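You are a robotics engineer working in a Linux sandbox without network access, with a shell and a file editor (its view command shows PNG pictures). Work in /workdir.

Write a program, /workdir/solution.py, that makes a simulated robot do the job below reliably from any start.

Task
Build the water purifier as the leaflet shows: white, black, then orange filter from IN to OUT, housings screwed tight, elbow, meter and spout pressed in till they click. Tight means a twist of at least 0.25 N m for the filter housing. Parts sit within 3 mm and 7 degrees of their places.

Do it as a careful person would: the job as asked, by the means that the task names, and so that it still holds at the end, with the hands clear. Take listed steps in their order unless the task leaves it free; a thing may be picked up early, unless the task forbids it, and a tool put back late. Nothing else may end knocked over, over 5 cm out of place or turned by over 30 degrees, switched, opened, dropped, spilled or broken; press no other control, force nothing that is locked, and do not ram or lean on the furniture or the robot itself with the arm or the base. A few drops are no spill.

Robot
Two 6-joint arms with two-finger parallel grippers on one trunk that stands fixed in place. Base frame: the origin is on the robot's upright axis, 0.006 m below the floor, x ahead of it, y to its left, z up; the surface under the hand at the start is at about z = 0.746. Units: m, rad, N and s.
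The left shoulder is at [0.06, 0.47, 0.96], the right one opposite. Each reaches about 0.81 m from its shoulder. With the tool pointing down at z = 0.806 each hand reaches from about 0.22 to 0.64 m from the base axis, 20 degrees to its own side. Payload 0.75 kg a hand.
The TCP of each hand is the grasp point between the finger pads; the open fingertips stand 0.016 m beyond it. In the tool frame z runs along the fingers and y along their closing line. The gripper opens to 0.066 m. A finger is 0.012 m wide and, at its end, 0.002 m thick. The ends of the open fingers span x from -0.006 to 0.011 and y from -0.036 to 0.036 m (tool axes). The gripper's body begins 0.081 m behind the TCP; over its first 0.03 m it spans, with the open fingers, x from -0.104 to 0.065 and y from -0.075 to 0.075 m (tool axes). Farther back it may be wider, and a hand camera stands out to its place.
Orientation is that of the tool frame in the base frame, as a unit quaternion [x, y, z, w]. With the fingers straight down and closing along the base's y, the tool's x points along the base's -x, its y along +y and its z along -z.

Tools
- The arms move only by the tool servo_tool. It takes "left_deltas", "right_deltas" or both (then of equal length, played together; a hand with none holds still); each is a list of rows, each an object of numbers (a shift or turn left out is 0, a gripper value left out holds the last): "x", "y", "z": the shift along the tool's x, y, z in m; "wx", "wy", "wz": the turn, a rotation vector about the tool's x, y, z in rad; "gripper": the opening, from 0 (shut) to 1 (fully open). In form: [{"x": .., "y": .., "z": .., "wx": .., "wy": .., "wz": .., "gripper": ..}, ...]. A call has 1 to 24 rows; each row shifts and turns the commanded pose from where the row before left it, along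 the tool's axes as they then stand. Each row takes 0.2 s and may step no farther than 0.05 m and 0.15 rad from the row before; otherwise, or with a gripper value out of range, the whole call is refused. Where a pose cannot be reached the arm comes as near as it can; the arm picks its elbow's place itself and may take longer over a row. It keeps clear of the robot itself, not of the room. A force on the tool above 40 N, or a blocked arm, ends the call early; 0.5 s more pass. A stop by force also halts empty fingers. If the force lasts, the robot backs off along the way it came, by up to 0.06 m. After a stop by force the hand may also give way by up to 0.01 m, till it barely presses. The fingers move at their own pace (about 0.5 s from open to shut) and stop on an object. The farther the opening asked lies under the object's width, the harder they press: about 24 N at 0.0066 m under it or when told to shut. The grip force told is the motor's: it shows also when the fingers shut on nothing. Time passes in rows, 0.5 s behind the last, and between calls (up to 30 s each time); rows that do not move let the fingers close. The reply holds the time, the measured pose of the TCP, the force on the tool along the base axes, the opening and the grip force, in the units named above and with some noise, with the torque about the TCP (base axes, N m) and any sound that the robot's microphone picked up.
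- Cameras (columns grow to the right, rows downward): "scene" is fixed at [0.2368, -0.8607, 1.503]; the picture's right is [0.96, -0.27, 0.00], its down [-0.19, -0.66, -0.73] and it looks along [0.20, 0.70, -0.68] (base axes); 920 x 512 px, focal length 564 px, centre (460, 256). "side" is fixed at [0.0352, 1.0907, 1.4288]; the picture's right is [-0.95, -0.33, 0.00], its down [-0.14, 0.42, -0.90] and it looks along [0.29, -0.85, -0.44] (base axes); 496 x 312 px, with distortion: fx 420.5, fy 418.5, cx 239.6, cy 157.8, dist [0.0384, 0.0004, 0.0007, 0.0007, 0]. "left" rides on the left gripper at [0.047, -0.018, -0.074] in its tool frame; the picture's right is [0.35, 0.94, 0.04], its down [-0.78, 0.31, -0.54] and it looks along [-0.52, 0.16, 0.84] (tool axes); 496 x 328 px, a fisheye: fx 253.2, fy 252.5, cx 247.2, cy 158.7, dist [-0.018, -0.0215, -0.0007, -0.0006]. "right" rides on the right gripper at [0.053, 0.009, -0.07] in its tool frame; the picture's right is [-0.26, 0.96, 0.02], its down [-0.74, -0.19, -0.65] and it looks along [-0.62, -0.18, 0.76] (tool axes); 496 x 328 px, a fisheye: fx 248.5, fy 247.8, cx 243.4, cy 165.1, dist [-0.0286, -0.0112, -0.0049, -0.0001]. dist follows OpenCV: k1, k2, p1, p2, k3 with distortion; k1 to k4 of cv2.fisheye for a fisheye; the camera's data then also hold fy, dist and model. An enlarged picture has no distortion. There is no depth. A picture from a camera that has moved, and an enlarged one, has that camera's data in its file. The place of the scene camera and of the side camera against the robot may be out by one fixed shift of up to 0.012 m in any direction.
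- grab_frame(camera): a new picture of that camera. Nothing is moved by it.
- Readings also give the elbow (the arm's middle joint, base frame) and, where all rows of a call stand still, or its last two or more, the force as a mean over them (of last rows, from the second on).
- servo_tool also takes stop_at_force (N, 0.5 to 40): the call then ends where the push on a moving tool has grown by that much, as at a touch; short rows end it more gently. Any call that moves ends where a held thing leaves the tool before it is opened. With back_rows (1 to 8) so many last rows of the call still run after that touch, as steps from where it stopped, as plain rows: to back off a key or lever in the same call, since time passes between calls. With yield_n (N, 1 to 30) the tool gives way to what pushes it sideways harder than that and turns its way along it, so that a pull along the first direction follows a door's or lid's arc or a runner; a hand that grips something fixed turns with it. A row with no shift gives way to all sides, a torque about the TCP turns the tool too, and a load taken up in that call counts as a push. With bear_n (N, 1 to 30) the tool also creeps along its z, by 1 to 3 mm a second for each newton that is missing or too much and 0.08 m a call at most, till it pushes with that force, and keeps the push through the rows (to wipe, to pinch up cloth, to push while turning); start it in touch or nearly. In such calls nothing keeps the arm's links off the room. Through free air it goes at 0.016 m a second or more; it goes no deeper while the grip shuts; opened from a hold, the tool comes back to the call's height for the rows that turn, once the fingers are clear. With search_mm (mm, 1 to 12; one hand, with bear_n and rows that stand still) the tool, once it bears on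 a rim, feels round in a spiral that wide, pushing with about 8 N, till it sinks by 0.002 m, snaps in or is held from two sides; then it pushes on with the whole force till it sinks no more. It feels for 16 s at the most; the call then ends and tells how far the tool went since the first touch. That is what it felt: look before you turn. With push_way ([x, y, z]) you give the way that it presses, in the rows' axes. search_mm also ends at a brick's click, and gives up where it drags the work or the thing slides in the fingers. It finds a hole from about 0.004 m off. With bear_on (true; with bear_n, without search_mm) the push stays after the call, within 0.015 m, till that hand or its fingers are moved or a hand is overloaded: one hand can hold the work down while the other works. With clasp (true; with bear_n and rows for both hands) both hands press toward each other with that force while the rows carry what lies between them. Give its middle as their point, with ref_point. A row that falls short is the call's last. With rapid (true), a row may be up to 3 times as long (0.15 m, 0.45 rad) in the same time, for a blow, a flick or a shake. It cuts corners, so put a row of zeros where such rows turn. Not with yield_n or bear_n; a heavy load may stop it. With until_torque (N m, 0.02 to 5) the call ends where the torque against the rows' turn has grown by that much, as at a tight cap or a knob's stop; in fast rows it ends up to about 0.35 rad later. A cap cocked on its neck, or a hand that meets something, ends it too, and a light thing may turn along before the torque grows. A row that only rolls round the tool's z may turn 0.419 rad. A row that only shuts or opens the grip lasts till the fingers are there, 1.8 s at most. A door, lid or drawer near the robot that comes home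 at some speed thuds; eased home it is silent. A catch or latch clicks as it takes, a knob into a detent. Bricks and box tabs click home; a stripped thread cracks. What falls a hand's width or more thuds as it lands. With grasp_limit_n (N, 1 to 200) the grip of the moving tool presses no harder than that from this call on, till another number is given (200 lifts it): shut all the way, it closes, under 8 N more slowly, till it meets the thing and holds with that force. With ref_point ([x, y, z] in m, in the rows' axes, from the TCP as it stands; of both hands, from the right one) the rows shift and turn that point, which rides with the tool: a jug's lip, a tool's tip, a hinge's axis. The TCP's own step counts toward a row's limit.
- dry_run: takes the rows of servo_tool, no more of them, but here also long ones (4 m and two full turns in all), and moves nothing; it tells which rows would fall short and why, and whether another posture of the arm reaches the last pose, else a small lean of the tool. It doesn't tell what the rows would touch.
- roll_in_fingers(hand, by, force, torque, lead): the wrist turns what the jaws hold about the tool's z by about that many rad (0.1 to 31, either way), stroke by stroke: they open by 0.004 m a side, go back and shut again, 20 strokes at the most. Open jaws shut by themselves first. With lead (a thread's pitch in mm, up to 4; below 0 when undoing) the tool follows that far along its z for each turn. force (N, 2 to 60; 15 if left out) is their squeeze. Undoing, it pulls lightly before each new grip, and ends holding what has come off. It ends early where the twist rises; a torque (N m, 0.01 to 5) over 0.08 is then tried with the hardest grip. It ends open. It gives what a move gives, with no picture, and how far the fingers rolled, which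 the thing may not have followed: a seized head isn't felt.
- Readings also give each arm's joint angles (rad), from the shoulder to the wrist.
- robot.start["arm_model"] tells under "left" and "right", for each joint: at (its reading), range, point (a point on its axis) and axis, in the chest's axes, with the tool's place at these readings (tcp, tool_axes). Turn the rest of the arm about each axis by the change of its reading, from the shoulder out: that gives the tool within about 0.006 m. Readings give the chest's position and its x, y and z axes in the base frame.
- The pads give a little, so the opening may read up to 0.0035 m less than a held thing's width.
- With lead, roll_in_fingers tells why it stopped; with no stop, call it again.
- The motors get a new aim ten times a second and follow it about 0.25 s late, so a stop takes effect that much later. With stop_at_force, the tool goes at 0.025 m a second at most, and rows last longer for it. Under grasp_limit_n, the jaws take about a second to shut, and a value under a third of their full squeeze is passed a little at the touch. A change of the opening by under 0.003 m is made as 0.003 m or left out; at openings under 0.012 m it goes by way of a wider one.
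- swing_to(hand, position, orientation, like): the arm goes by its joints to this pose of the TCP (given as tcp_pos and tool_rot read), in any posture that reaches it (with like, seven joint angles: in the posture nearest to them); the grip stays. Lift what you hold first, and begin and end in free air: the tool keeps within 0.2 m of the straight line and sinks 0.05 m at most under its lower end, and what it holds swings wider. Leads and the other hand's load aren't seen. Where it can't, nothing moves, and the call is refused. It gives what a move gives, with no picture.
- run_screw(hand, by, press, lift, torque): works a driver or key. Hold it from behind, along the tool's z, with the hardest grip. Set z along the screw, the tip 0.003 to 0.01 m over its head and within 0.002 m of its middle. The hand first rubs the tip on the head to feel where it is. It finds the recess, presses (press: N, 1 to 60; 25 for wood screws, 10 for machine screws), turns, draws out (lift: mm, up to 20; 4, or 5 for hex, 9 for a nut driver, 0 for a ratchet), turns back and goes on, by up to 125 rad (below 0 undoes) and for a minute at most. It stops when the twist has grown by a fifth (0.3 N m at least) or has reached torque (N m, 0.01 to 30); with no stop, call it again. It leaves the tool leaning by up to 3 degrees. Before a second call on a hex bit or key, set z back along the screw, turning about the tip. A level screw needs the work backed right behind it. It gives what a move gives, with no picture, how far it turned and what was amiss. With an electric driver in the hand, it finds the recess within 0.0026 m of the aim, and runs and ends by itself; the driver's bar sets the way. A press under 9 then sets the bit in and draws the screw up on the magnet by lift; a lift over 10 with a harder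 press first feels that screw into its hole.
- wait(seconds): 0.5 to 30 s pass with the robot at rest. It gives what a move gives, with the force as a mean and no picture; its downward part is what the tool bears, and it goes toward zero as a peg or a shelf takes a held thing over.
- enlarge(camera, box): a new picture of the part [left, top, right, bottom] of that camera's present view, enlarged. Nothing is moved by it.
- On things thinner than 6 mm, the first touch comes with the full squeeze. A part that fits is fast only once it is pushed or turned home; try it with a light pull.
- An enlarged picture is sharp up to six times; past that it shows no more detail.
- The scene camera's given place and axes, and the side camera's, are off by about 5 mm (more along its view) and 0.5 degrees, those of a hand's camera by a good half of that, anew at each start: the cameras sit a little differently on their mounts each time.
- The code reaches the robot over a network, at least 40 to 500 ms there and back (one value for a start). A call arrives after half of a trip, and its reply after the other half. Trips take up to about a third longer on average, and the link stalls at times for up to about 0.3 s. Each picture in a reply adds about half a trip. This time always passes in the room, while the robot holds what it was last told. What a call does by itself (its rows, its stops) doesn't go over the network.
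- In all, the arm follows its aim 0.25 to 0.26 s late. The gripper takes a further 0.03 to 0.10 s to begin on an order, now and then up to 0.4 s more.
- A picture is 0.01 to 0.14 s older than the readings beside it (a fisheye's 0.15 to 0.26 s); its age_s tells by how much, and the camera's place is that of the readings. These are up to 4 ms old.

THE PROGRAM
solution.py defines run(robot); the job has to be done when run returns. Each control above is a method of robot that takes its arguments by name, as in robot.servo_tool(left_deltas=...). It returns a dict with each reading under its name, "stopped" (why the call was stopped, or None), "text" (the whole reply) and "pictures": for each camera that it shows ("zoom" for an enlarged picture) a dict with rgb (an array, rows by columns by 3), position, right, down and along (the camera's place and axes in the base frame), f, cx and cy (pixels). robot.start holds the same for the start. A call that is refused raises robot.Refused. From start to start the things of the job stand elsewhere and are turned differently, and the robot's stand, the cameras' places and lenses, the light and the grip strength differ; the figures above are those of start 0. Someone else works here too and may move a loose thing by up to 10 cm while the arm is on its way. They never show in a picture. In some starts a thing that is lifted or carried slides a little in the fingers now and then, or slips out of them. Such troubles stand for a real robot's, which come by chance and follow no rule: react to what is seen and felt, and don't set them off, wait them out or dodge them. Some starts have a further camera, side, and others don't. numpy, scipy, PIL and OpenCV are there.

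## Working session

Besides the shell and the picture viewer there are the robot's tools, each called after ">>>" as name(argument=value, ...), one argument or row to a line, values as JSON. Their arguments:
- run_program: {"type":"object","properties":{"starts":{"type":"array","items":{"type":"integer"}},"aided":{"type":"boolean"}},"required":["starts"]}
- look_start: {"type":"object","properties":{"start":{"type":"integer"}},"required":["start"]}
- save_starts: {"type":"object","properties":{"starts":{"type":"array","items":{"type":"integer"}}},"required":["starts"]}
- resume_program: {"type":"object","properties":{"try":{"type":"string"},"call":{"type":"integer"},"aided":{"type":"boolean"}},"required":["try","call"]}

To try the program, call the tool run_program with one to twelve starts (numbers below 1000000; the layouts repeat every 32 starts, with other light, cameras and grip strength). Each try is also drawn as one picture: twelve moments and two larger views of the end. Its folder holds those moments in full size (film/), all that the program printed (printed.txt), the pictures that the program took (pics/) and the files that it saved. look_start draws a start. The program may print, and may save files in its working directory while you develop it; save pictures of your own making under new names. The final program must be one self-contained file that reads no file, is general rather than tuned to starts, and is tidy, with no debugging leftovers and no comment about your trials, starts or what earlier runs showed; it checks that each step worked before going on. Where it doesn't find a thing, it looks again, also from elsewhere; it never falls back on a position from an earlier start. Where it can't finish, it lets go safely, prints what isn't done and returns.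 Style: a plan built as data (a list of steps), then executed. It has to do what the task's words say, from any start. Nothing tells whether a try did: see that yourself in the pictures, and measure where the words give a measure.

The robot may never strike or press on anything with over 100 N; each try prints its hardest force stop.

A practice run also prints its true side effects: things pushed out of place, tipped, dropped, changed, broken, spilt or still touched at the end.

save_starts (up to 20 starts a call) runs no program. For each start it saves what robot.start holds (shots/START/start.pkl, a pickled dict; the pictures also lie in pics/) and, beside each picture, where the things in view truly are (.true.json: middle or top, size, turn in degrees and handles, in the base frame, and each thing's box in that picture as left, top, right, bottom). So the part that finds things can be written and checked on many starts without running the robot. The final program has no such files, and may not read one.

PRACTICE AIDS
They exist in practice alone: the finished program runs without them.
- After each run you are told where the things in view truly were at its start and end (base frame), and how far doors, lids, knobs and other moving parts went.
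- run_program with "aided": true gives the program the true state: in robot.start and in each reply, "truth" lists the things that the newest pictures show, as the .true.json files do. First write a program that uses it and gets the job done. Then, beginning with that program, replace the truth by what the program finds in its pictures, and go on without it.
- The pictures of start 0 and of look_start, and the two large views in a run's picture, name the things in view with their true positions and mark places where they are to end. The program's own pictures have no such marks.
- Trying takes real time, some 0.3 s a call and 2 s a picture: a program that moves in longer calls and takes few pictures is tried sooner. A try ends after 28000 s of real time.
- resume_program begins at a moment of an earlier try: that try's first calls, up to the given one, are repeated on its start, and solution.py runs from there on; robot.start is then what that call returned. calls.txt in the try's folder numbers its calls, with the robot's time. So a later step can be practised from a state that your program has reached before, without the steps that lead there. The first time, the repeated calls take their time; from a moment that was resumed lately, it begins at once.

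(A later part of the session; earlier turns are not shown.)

View /workdir/v/a.png

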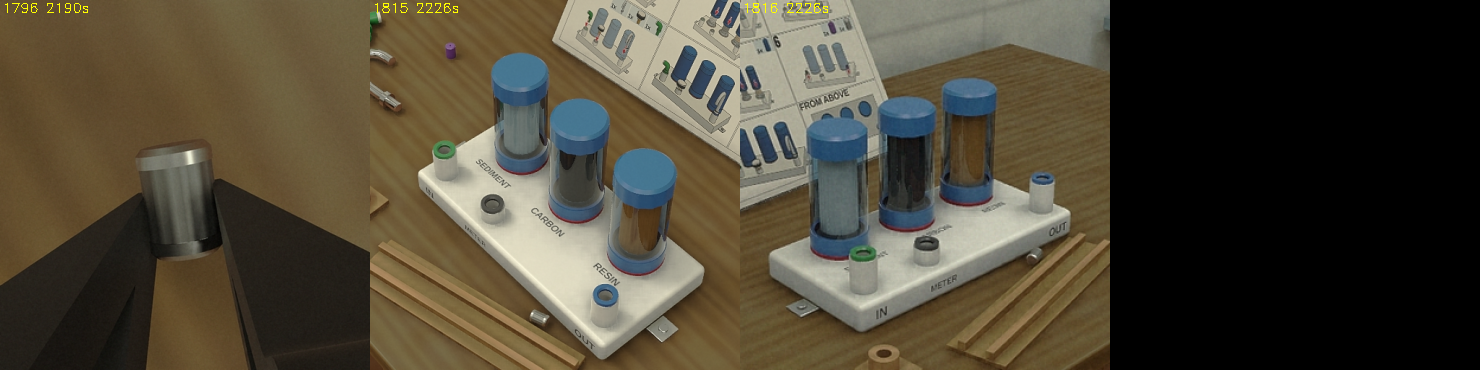

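```bash
cd /workdir && ls && wc -l src/*.py && cat tools/build.sh
```

```text
clean_030.py
exp
pics
runs
shots
solution.py
src
start0
tools
v
   127 src/a_geometry.py
   178 src/b_shape.py
   223 src/c_models.py
   252 src/d_view.py
   199 src/e_world.py
   171 src/f_arm.py
   372 src/g_cell.py
   136 src/h_plan.py
   309 src/h_reach.py
   197 src/i_move.py
   421 src/j_work.py
    79 src/k_run.py
  2664 total
#!/bin/bash
# build.sh [experiment files]: solution.py = sources (+ dev wrapper + experiment)
cd /workdir
if [ -z "$1" ]; then cat src/[a-z]_*.py > solution.py; else cat src/[a-z]_*.py tools/dev.py "$@" > solution.py; fi
python3 -c "compile(open('solution.py').read(),'solution.py','exec')" && wc -l solution.py
SCREW works: clockwise, 4N push, 1080deg from z=11 to z=5 (pitch 2), torque baseline .05-.15, rises ~1.3 Nm/rad; roll stiffness ~9. After until_torque stop command = measured pose (may back-drive) -> finish with small steps. housing opening 57.5-58.2, plug 22.3. Housing order: middle first.
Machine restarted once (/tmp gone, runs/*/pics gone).
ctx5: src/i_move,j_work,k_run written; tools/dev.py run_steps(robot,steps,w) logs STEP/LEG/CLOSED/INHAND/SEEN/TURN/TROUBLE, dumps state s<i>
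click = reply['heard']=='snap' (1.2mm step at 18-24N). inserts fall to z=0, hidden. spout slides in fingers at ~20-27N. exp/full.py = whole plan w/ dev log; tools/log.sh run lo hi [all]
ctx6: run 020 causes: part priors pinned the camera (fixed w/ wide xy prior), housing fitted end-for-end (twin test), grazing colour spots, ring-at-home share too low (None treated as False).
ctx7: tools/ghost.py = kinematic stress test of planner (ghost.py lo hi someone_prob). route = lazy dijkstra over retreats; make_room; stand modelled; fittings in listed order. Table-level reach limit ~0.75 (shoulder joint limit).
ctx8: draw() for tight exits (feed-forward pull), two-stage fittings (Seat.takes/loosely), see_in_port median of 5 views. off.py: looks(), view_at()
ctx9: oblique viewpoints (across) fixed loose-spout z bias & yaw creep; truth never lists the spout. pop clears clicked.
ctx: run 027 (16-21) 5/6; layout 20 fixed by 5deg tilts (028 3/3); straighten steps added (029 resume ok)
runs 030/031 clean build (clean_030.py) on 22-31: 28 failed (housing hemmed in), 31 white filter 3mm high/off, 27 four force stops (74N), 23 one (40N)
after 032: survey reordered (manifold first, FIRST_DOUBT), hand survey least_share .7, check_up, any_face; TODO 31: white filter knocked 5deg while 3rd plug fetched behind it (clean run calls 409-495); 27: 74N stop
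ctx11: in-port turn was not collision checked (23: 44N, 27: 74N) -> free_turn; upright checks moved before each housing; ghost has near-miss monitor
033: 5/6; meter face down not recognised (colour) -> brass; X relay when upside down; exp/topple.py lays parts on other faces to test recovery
```

```bash
cd /workdir && cat src/j_work.py src/k_run.py
```

```text
# ---------------------------------------------------------------------------------------------------- handling

# How far a part may have slid in the fingers: as a rule, and if it is not seen within that or has missed its place.
SLIDES = [spreads(np.array([shift, 0.3, shift]), np.array([lean, angle, lean]))
          for shift, angle, lean in ((1, 2, 0.3), (5, 10, 3), (15, 15, 5))]
MOST_TRIES_WITH_LOAD = 3


class Handler(Finder):
    """Takes parts and puts them somewhere."""

    def miss(self, thing, words):
        if thing.parent is self.cell.table:
            thing.blanks.append(thing.middle)
        thing.lose()
        raise Trouble(words)

    def check_up(self, things):
        """Sees from afar that the loose ones of the parts are where they are thought to be."""
        self.park_both()
        for thing in things:
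            if thing in self.cell.loose and not thing.missed_here:
                verdicts = self.cell.watch(thing, self.cell.fixed_cameras)
                if verdicts and not any(verdicts):
                    self.miss(thing, f"the {thing.name} is not where it was")

    def confirm(self, leg):
        """Sees, from just above it, that the part is still where it was."""
        cell, thing = self.cell, leg.thing
        before, loose = thing.pose @ leg.hold.frame, thing.parent is cell.table
        doubt = rest_doubt(thing.kind, thing.local, 3, 4 if thing.local[2, 2] < 0.9 else 0.3)
        thing.loosen_about(thing.shape.bounds[0], doubt)
        verdicts = cell.watch(thing, [leg.arm.side])
        decisive = verdicts and loose and not thing.missed_here
        if not (any(verdicts) or decisive):
            verdicts = cell.watch(thing, cell.fixed_cameras)
        if not any(verdicts) and (verdicts or loose):
            self.miss(thing, f"the {thing.name} is not where it was")
        if norm((thing.pose @ leg.hold.frame - before)[:3, 3]) > 8 * MM:
            raise Trouble(f"the {thing.name} needs another hold")

    def close_on(self, leg):
        """Shuts the fingers, and checks by their opening that the part is between them."""
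        self.set_opening(leg.arm, 0)
        if not max(leg.hold.width - 4 * MM, 2 * MM) < leg.arm.opening < leg.hold.width + 3 * MM:
            self.miss(leg.thing, f"the fingers missed the {leg.thing.name}")

    def approach(self, leg):
        """Brings the open fingers round the part."""
        thing, arm, opening = leg.thing, leg.arm, opening_for(leg.hold.width)
        way = way_back(thing, thing.pose, thing.pose @ leg.hold.frame)
        arm.shunned.append(thing.pose @ leg.hold.frame)
        self.set_opening(arm, opening)
        self.travel(arm, arm.posture(shifted(thing.pose @ leg.hold.frame, way)))
        self.confirm(leg)
        arm.way_out = opening, way
        for back in [back for back in (0.1, 0.028, 0.012, 0.004, 0) if back < norm(way)]:
            self.glide(arm, shifted(thing.pose @ leg.hold.frame, back * unit(way)))
            if back == 0.028:
                self.confirm(leg)
        arm.shunned.pop()

    def take(self, leg):
        thing, arm = leg.thing, leg.arm
        self.approach(leg)
        arm.shunned.append(arm.hand.pose)
        self.close_on(leg)
        thing.hand_over(arm.hand)
        thing.local = shifted(thing.local, -apply(thing.local, leg.hold.frame[:3, 3])[1] * Y)
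        thing.loosen_about(leg.hold.frame[:3, 3], spreads(0, 0.8))
        arm.load, arm.tries_with_load = thing, 0
        if not leg.stop.holds(thing) or (thing.clicked and not leg.stop.push):
            self.lift(arm)
        arm.shunned.pop()

    def see_load(self, arm, cameras, others=()):
        """Sees how the part sits in the fingers, where it may have slid; tells whether no camera denies it."""
        thing = arm.load
        radius = max(0.06, thing.shape.bounds[1] + 0.02) if others else None
        for doubt in SLIDES[1:] if arm.tries_with_load > 1 else SLIDES:
            thing.loosen_about(inverse(thing.local)[:3, 3], doubt)
            verdicts = self.cell.watch(thing, cameras, others, radius)
            if any(verdicts) or not verdicts:
                return True
        thing.set(arm.hand, thing.local, SLIDES[0])
        return False

    def lift(self, arm):
        """Raises the part straight out of what it stands in."""
        thing = arm.load
        if thing.depth:
            start = arm.hand.pose
            self.draw(arm, start, Z, thing.depth - MM, 9 * MM, 30 if thing.clicked else 12)
            if thing.clicked:
                self.leave_load(arm)
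                raise Trouble(f"the {thing.name} sits askew and does not come out again")
            self.glide(arm, shifted(start, (thing.depth + HOVER) * Z))
            thing.depth = 0
            self.see_load(arm, [arm.side])

    def aim(self, leg, height):
        """The frame of the hand that holds the part so high over the leg's stop."""
        return shifted(leg.stop.pose, height * Z) @ inverse(leg.thing.local)

    def line_up(self, leg, entry):
        """Brings the part to just above a height at which it enters something, by what the cameras show of both."""
        cell, arm, base, before = self.cell, leg.arm, leg.stop.base, leg.thing.local
        self.glide(arm, self.aim(leg, entry + 0.012))
        if base is cell.table:
            self.see_load(arm, [arm.side])
        else:
            cell.manifold.loosen(spreads(np.array([0.3, 0.3, 0]), 0.1 * Z))
            cell.see(cell.panorama(arm.side), cell.manifold)
            if base is not cell.manifold:
                base.loosen(spreads(0, np.array([0.7, 0.7, 0])))
            if not self.see_load(arm, cell.fixed_cameras + [arm.side], [base]) and len(leg.thing.blanks) < 2:
                leg.thing.blanks.append(leg.thing.middle)
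                arm.tries_with_load = MOST_TRIES_WITH_LOAD
                raise Trouble(f"the {leg.thing.name} is not seen in the fingers")
        if step_size(self.aim(leg, 0), leg.stop.pose @ inverse(before)) > 0.6:
            raise Trouble(f"the {leg.thing.name} slid in the fingers")
        for height in (0.008, 0.005, 0.002):
            self.glide(arm, self.aim(leg, entry + height))

    def lowest(self, leg):
        """The least height over the stop to which the hand has room to go; a pushed part may slide in the fingers."""
        thing, arm, stop = leg.thing, leg.arm, leg.stop
        balls = np.vstack([finger_balls(arm.opening), finger_balls(opening_for(leg.hold.width)), arm.body])
        heights, radii = np.arange(3, -26 if stop.push else -3.1, -0.5) * MM, balls[:, 3]
        middles = apply(self.aim(leg, 0), balls[:, :3]) + heights[:, None, None] * Z
        free = clearances(self.cell, middles, radii, [thing]).min(1) > (-2.5 if stop.push else 0.3) * MM
        free &= (heights > -3.1 * MM) | (gaps_to(thing.shape, stop.pose, middles, radii)[:, radii > 0].min(1) > 0)
        return heights[max(np.cumprod(free).sum() - 1, 0)]

    def sink(self, leg):
        """Lowers the part till it rests; where it sticks, the push grows as far as is safe there."""
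        thing, arm, stop, lowest = leg.thing, leg.arm, leg.stop, self.lowest(leg)
        thing.depth, push, trim = max(stop.entries[0], SOCKET_DEPTH), 0, np.zeros(3)
        for _ in range(24):
            before = stop.offset(thing)[2]
            aim = self.aim(leg, before - 2 * MM if push else max(before - 4 * MM, lowest))
            stopped = self.glide(arm, shifted(aim, trim), push)["stopped"]
            trim, height = trimmed(trim, stop.offset(thing) * (1, 1, 0), 3 * MM), stop.offset(thing)[2]
            if stopped or thing.clicked or height < lowest + 0.7 * MM:
                break
            if before - height < MM:
                limit = stop.push if height < 3 * MM else np.clip(stop.push, 6, np.inf if stop.holds(thing) else 12)
                if push >= limit:
                    break
                push = min(push + 6, limit)
        arrived = stop.holds(thing) if stop.entries[-1] else height < 4 * MM
        if push:
            self.glide(arm, self.aim(leg, height), 0)
        if not arrived:
            raise Trouble(f"the {thing.name} did not go down into its place")

    def let_go(self, leg):
        """Opens the fingers and backs off; the part is taken to stay as it was held."""
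        thing, arm = leg.thing, leg.arm
        thing.hand_over(leg.stop.base)
        arm.load, arm.way_out = None, (opening_for(leg.hold.width), way_back(thing, thing.pose, arm.hand.pose))
        self.back_off(arm)

    def put(self, leg):
        """Brings the held part to the leg's stop; if it stands in that already, it is only turned and pushed."""
        thing, arm, stop = leg.thing, leg.arm, leg.stop
        arm.shunned.append(self.aim(leg, 0))
        hand = inverse(thing.local)
        turning = free_turn(self.cell, arm, thing, hand, arm.opening, stop) if stop.holds(thing) else None
        if turning is not None:
            self.follow(arm, turning, 0)
        else:
            self.lift(arm)
            self.travel(arm, arm.posture(self.aim(leg, stop.entries[0] + HOVER)))
            for entry in stop.entries:
                thing.depth = stop.entries[0] - entry
                self.line_up(leg, entry)
        self.sink(leg)
        arm.shunned.pop()
        self.let_go(leg)

    def leave_load(self, arm):
        """Opens the fingers and backs off; the part will have to be looked for."""
        thing, arm.load = arm.load, None
        arm.way_out = opening_for(arm.opening + MM), way_back(thing, thing.pose, arm.hand.pose)
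        thing.lose()
        self.back_off(arm)

    def see_left(self, leg):
        """Sees whether the part stayed where it was let go."""
        self.see_at(leg.thing, leg.stop.base, leg.stop.local)

    def put_down(self, arm):
        """Gets rid of the held part: on a free spot if that can be, else on whatever it comes to rest on below."""
        thing, arm.tries_with_load = arm.load, max(arm.tries_with_load, MOST_TRIES_WITH_LOAD) + 1
        leg = arm.tries_with_load <= MOST_TRIES_WITH_LOAD + 1 and resting_leg(self.cell, thing)
        if leg:
            self.put(leg)
            return self.see_left(leg)
        for _ in range(60):
            before = arm.hand.pose
            if self.glide(arm, shifted(before, -7 * MM * Z), 0)["stopped"] or (before - arm.hand.pose)[2, 3] < 2 * MM:
                break
        return self.leave_load(arm)

    def make_room(self, things, choose):
        """Moves away one of the fewest neighbours without which choose would give a leg for the parts."""
        cell = self.cell
        for count, thing in itertools.product((1, 2, 4), things):
            others = sorted((other for other in cell.loose if other is not thing),
                            key=lambda other: norm(other.middle - thing.middle))
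            for some in itertools.combinations(others[:4], count):
                with cell.without(some):
                    freed = choose([thing])
                for other in some if freed else ():
                    if clearing_leg(cell, other, thing):
                        return self.see_left(self.carry([other], lambda held: clearing_leg(cell, held[0], thing)))
        raise OutOfReach(f"no hand can bring the {things[0].name} to its place")

    def settle_others(self, things):
        """Puts down any other part that is still held, and finds any that got lost."""
        for other in self.cell.things:
            if other not in things and self.cell.arm_with(other):
                self.put_down(self.cell.arm_with(other))
            if other not in things and not other.parent and other.last_seen is not None and not self.locate(other):
                other.last_seen = None

    def carry(self, things, choose):
        """Does the leg that choose gives for the parts, and gives it back.

        Where the leg ends is chosen anew once it is seen how the part really sits in the fingers."""
        self.settle_others(things)
        arm = next(filter(None, map(self.cell.arm_with, things)), None)
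        if not arm:
            leg = choose(things)
            if not leg:
                self.check_up(things)
                self.make_room(things, choose)
                raise Trouble(f"the {things[0].name} was hemmed in")
            self.take(leg)
            arm = leg.arm
        leg = arm.tries_with_load < MOST_TRIES_WITH_LOAD and choose([arm.load])
        if not leg:
            self.put_down(arm)
            raise Trouble(f"the {things[0].name} needs another hold")
        arm.tries_with_load += 1
        self.put(leg)
        return leg

    def free_hands(self):
        for arm in self.cell.arms.values():
            self.back_off(arm)

    def withdraw(self):
        """Puts down what is still held, and takes both hands away."""
        for arm in self.cell.arms.values():
            if arm.load:
                self.put_down(arm)
        self.park_both()


# ---------------------------------------------------------------------------------------------------- building

SCREW_PUSH = 4
SEATED_TORQUE, TIGHT_READING = 0.35, 0.5
MOST_TURN, STROKE_RESERVE = 2000 * DEG, 15 * DEG


class Seat(namedtuple("Seat", "part base foot yaw entries release push")):
    """Where a part belongs on a base: its foot (mm) and yaw (degrees), the heights at which the foot meets something
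    on the way down, the height at which the part is let go, and the hardest push (N) that it gets."""

    @property
    def home(self):
        return pose(np.array(self.foot) * MM, turn(self.yaw * DEG * Z))

    @property
    def loosely(self):
        """The seat of a fitting that is only stood in its port."""
        return self._replace(release=self.entries[0] - LOOSE_DEPTH / MM, push=0)

    def stop(self, cell):
        return Stop(cell.named(self.base)[0], shifted(self.home, (self.release - self.foot[2]) * MM * Z),
                    tuple((entry - self.release) * MM for entry in self.entries), self.push)

    def has(self, thing, height=1.8 * MM, angle=6 * DEG):
        """Whether the part was seen in the seat, at most so high over its home and so far turned."""
        off = inverse(self.home) @ thing.local
        yaw = 0 if thing.kind.round else abs(yaw_of(off[:3, 0]))
        return (isinstance(thing.parent, Thing) and thing.parent.name == self.base and norm(off[:2, 3]) < 2.5 * MM
                and off[2, 3] < height and max(angle_between(off[:3, 2], Z), yaw) < angle)

    def takes(self, thing):
        """Whether the part may go home now. A click locks a fitting's turn, so that has to be seen right before."""
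        return thing.kind.round or (self.has(thing, 7 * MM, 20 * DEG) and not thing.clicked)


class Builder(Handler):
    """Fits the parts."""

    def find_again(self, thing, seat):
        """Looks for a lost part, first in the seat if it was last seen over that; an insert is hidden there."""
        goal = seat.stop(self.cell)
        over = thing.last_seen is not None and norm((thing.last_seen - goal.pose[:3, 3])[:2]) < thing.shape.bounds[1]
        guess = (goal.base, seat.home) if over and thing.kind.round and seat.part not in INSERTS else None
        if not self.locate(thing, guess):
            if not (over and seat.part in INSERTS):
                raise Trouble(f"the {thing.name} was not found")
            thing.set(goal.base, seat.home, SEAT_DOUBT)
        if goal.holds(thing) and thing.parent is not goal.base:
            if not self.see_at(thing, goal.base, inverse(goal.base.pose) @ thing.pose):
                raise Trouble(f"the {thing.name} was not found")
        if thing.parent is goal.base:
            thing.depth = max(goal.entries[0], SOCKET_DEPTH)

    def bring(self, seat, is_there):
        """Carries a part to the seat, leg by leg, till it is seen to be there; gives the part."""
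        cell, goal = self.cell, seat.stop(self.cell)
        for _ in range(7):
            things = [thing for thing in cell.named(seat.part) if not thing.fitted]
            for thing in things:
                if not thing.parent:
                    self.find_again(thing, seat)
                if is_there(thing):
                    return thing
            things = [thing for thing in things if cell.arm_with(thing) or goal.holds(thing)] or things
            stop = goal if seat.takes(things[0]) else seat.loosely.stop(cell)
            leg = self.carry(things, lambda some: next_leg(cell, some, stop)[1])
            if leg.last and seat.part in INSERTS:
                leg.thing.set(goal.base, seat.home, SEAT_DOUBT)
            elif not (leg.last and seat.part == "ring" and self.see_at(leg.thing, goal.base, seat.home)):
                self.see_left(leg)
        raise Trouble(f"the {seat.part} did not get home")

    def set_aside(self, seats):
        """Moves the parts that would be out of reach behind the manifold once those before them stand on it."""
        cell, homes, foreseen = self.cell, {"manifold": pose()}, []
        for i, seat in enumerate(seats):
            goal = seat.stop(cell)
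            goal = goal._replace(base=cell.manifold, local=homes[seat.base] @ goal.local)
            if all(later.part != seat.part for later in seats[i + 1:]):
                for thing in cell.named(seat.part):
                    if not thing.parent and thing.last_seen is not None:
                        self.locate(thing)
                    if cell.arm_with(thing) or (thing in cell.loose and better_early(cell, thing, goal, foreseen)):
                        with contextlib.suppress(OutOfReach):
                            self.see_left(self.carry([thing], lambda some: early_leg(cell, some[0], goal, foreseen)[1]))
            homes[seat.part] = homes[seat.base] @ seat.home
            foreseen.append((KINDS[seat.part].shape, cell.manifold.pose @ homes[seat.part]))

    def stand_loosely(self, seat, barring):
        """Stands a fitting loosely in its port now, if the part of the other seat would bar its way there later."""
        cell, goal = self.cell, seat.stop(self.cell)
        thing, foreseen = cell.named(seat.part)[0], [(KINDS[barring.part].shape, barring.stop(cell).pose)]
        leg = thing in cell.loose and next_leg(cell, [thing], goal, foreseen)[1]
        if not (leg and leg.last):
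            self.bring(seat, lambda fitting: fitting.parent is goal.base and goal.holds(fitting))

    def place(self, seat):
        self.bring(seat, seat.has).fitted = True

    def straighten(self, seat):
        """Sets a seated part upright if it leans; with each try a little more of a lean is let pass."""
        thing, angles = self.cell.named(seat.part)[0], itertools.count(1.2 * DEG, 0.5 * DEG)
        thing.fitted = False
        if thing.parent is self.cell.manifold:
            self.see_at(thing, thing.parent, thing.local)
        with contextlib.suppress(OutOfReach):
            self.bring(seat, lambda part: seat.has(part, angle=next(angles)))
        thing.fitted = seat.has(thing)
        if not thing.fitted:
            raise Trouble(f"the {thing.name} cannot be set upright")

    def click_in(self, seat):
        self.bring(seat, lambda thing: thing.clicked and seat.has(thing)).fitted = True

    def swivel(self, leg, start, end, push=None, **options):
        """Turns the hand clockwise about the axis of the part, from one angle past the leg's hold to another."""
        place, angles = leg.thing.pose, np.linspace(start, end, 2 + int(abs(end - start) / (7.5 * DEG)))[1:]
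        hands = place @ frames(np.zeros(3), spin(2, -angles)) @ leg.hold.frame
        if push is not None:
            hands[:, 2, 3] = leg.arm.hand.pose[2, 3]
        reply = self.follow(leg.arm, leg.arm.posture(hands), push, **options)
        lag = yaw_of((inverse(place) @ leg.arm.hand.pose @ inverse(hands[-1]) @ place)[:3, 0])
        return reply, end - lag

    def tighten(self, leg, angle):
        """Goes on in small steps from where the twist began to grow; tells whether the housing then is tight."""
        for start in angle + np.arange(3) * 6 * DEG:
            reply, _ = self.swivel(leg, start, start + 6 * DEG, SCREW_PUSH)
            if reply[f"{leg.arm.side}_wrist_torque"][2] > TIGHT_READING:
                return True
        return False

    def screw_down(self, leg, stroke):
        """Turns the housing, stroke by stroke, till it is tight."""
        for _ in range(int(MOST_TURN / stroke)):
            self.close_on(leg)
            reply, angle = self.swivel(leg, 0, stroke, SCREW_PUSH, until_torque=SEATED_TORQUE)
            seated = "torque" in (reply["stopped"] or "") or reply[f"{leg.arm.side}_wrist_torque"][2] > SEATED_TORQUE
            if seated and self.tighten(leg, angle):
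                return
            self.set_opening(leg.arm, FULL_OPENING)
            self.swivel(leg, angle, 0)
        raise Trouble("the housing did not get tight")

    def screw_on(self, seat):
        cell = self.cell
        thing = self.bring(seat, lambda housing: seat.has(housing, 9 * MM))
        thing.set(cell.manifold, shifted(seat.home, 3 * MM * Z), spreads(np.array([0.5, 0.5, 3]), 0.3))
        leg, span = longest_stroke(cell, thing)
        self.approach(leg)
        leg.arm.shunned.append(leg.arm.hand.pose)
        thing.local = shifted(thing.local, (seat.home[2, 3] + 3 * MM - thing.local[2, 3]) * Z)
        self.screw_down(leg, max(span - STROKE_RESERVE, 0.7 * span))
        self.back_off(leg.arm)
        thing.fitted = self.see_at(thing, cell.manifold, seat.home) and seat.has(thing)
        if not thing.fitted:
            raise Trouble("the housing is not down on its ring")


# ---------------------------------------------------------------------------------------------------- the plan

Step = namedtuple("Step", "words action arguments", defaults=((),))


def on_boss(part, colour, height, entries, release, push):
    return Seat(part, "manifold", (0, BOSSES[colour], height), 0, entries, release, push)


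def in_port(part, port, yaw, depth, release_depth, push):
    x, y, top = PORTS[port]
    return Seat(part, "manifold", (x, y, top - depth), yaw, (top,), top - release_depth, push)


RING_STEPS = [Step(f"lay a ring round the {colour} filter's boss", Builder.place,
                   [on_boss("ring", colour, 0, (17,), 17, 0)]) for colour in BOSSES]
FILTER_STEPS = [Step(f"set the {colour} filter on its spigot", Builder.place,
                     [on_boss(f"{colour} filter", colour, 16, (32,), 16, 12)]) for colour in BOSSES]
PLUG_STEPS = [Step(f"push a plug into the {colour} filter", Builder.place,
                   [Seat("plug", f"{colour} filter", (0, 0, 86.5), 0, (95,), 86.5, 24)]) for colour in BOSSES]
MIDDLE_FIRST = ("black", "white", "orange")
UPRIGHT_STEPS = [Step(f"see that the {colour} filter stands upright", Builder.straighten,
                      [on_boss(f"{colour} filter", colour, 16, (32,), 16, 6)]) for colour in MIDDLE_FIRST]
HOUSING_STEPS = [Step(f"screw a housing tight over the {colour} filter", Builder.screw_on,
                      [on_boss("housing", colour, 5, (120, 16), 11, 4)]) for colour in MIDDLE_FIRST]
PORT_STEPS = [
    Step("put the strainer into IN", Builder.place, [in_port("strainer", "IN", 0, 38, 7, 0)]),
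    Step("put the restrictor into OUT", Builder.place, [in_port("restrictor", "OUT", 0, 38, 7, 0)]),
    Step("click the elbow into IN", Builder.click_in, [in_port("elbow", "IN", 90, 17, 17, 30)]),
    Step("click the meter into its port", Builder.click_in, [in_port("meter", "METER", 0, 17, 17, 30)]),
    Step("click the spout into OUT", Builder.click_in, [in_port("spout", "OUT", 180, 17, 17, 30)]),
]
SPOUT_AHEAD = Step("bring the spout over early if the meter would bar its way", Builder.stand_loosely,
                   [PORT_STEPS[4].arguments[0].loosely, PORT_STEPS[3].arguments[0]])
SEATS = [step.arguments[0] for step in FILTER_STEPS + PLUG_STEPS + HOUSING_STEPS + PORT_STEPS]
SET_ASIDE = Step("set aside the parts that would get out of reach", Builder.set_aside, [SEATS])
WITHDRAW = Step("take the hands away", Builder.withdraw)
PLAN = [
    Step("look over the table", Builder.survey),
    *(Step(f"learn the errors of the {side} arm", Builder.calibrate, [side]) for side in HANDS),
    Step("find the remaining parts", Builder.find_the_rest),
    *RING_STEPS,
    SET_ASIDE,
    *FILTER_STEPS,
    *PLUG_STEPS,
    SET_ASIDE,
    *itertools.chain(*zip(UPRIGHT_STEPS, HOUSING_STEPS)),
    *PORT_STEPS[:3],
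    SPOUT_AHEAD,
    *PORT_STEPS[3:],
    WITHDRAW,
]
ATTEMPTS = 12


def attempt(builder, step):
    """Does the step, again after each mishap; gives the last mishap if it could not be done."""
    mishap = None
    for _ in range(ATTEMPTS):
        try:
            builder.free_hands()
            step.action(builder, *step.arguments)
            return None
        except Exception as trouble:
            mishap = trouble
    return mishap


def run(robot):
    builder = Builder(robot)
    for done, step in enumerate(PLAN):
        mishap = attempt(builder, step)
        if mishap:
            attempt(builder, WITHDRAW)
            print(f"Stopped, because {mishap}. Not done: {'; '.join(step.words for step in PLAN[done:-1])}.")
            return
    print("The purifier is built.")
```

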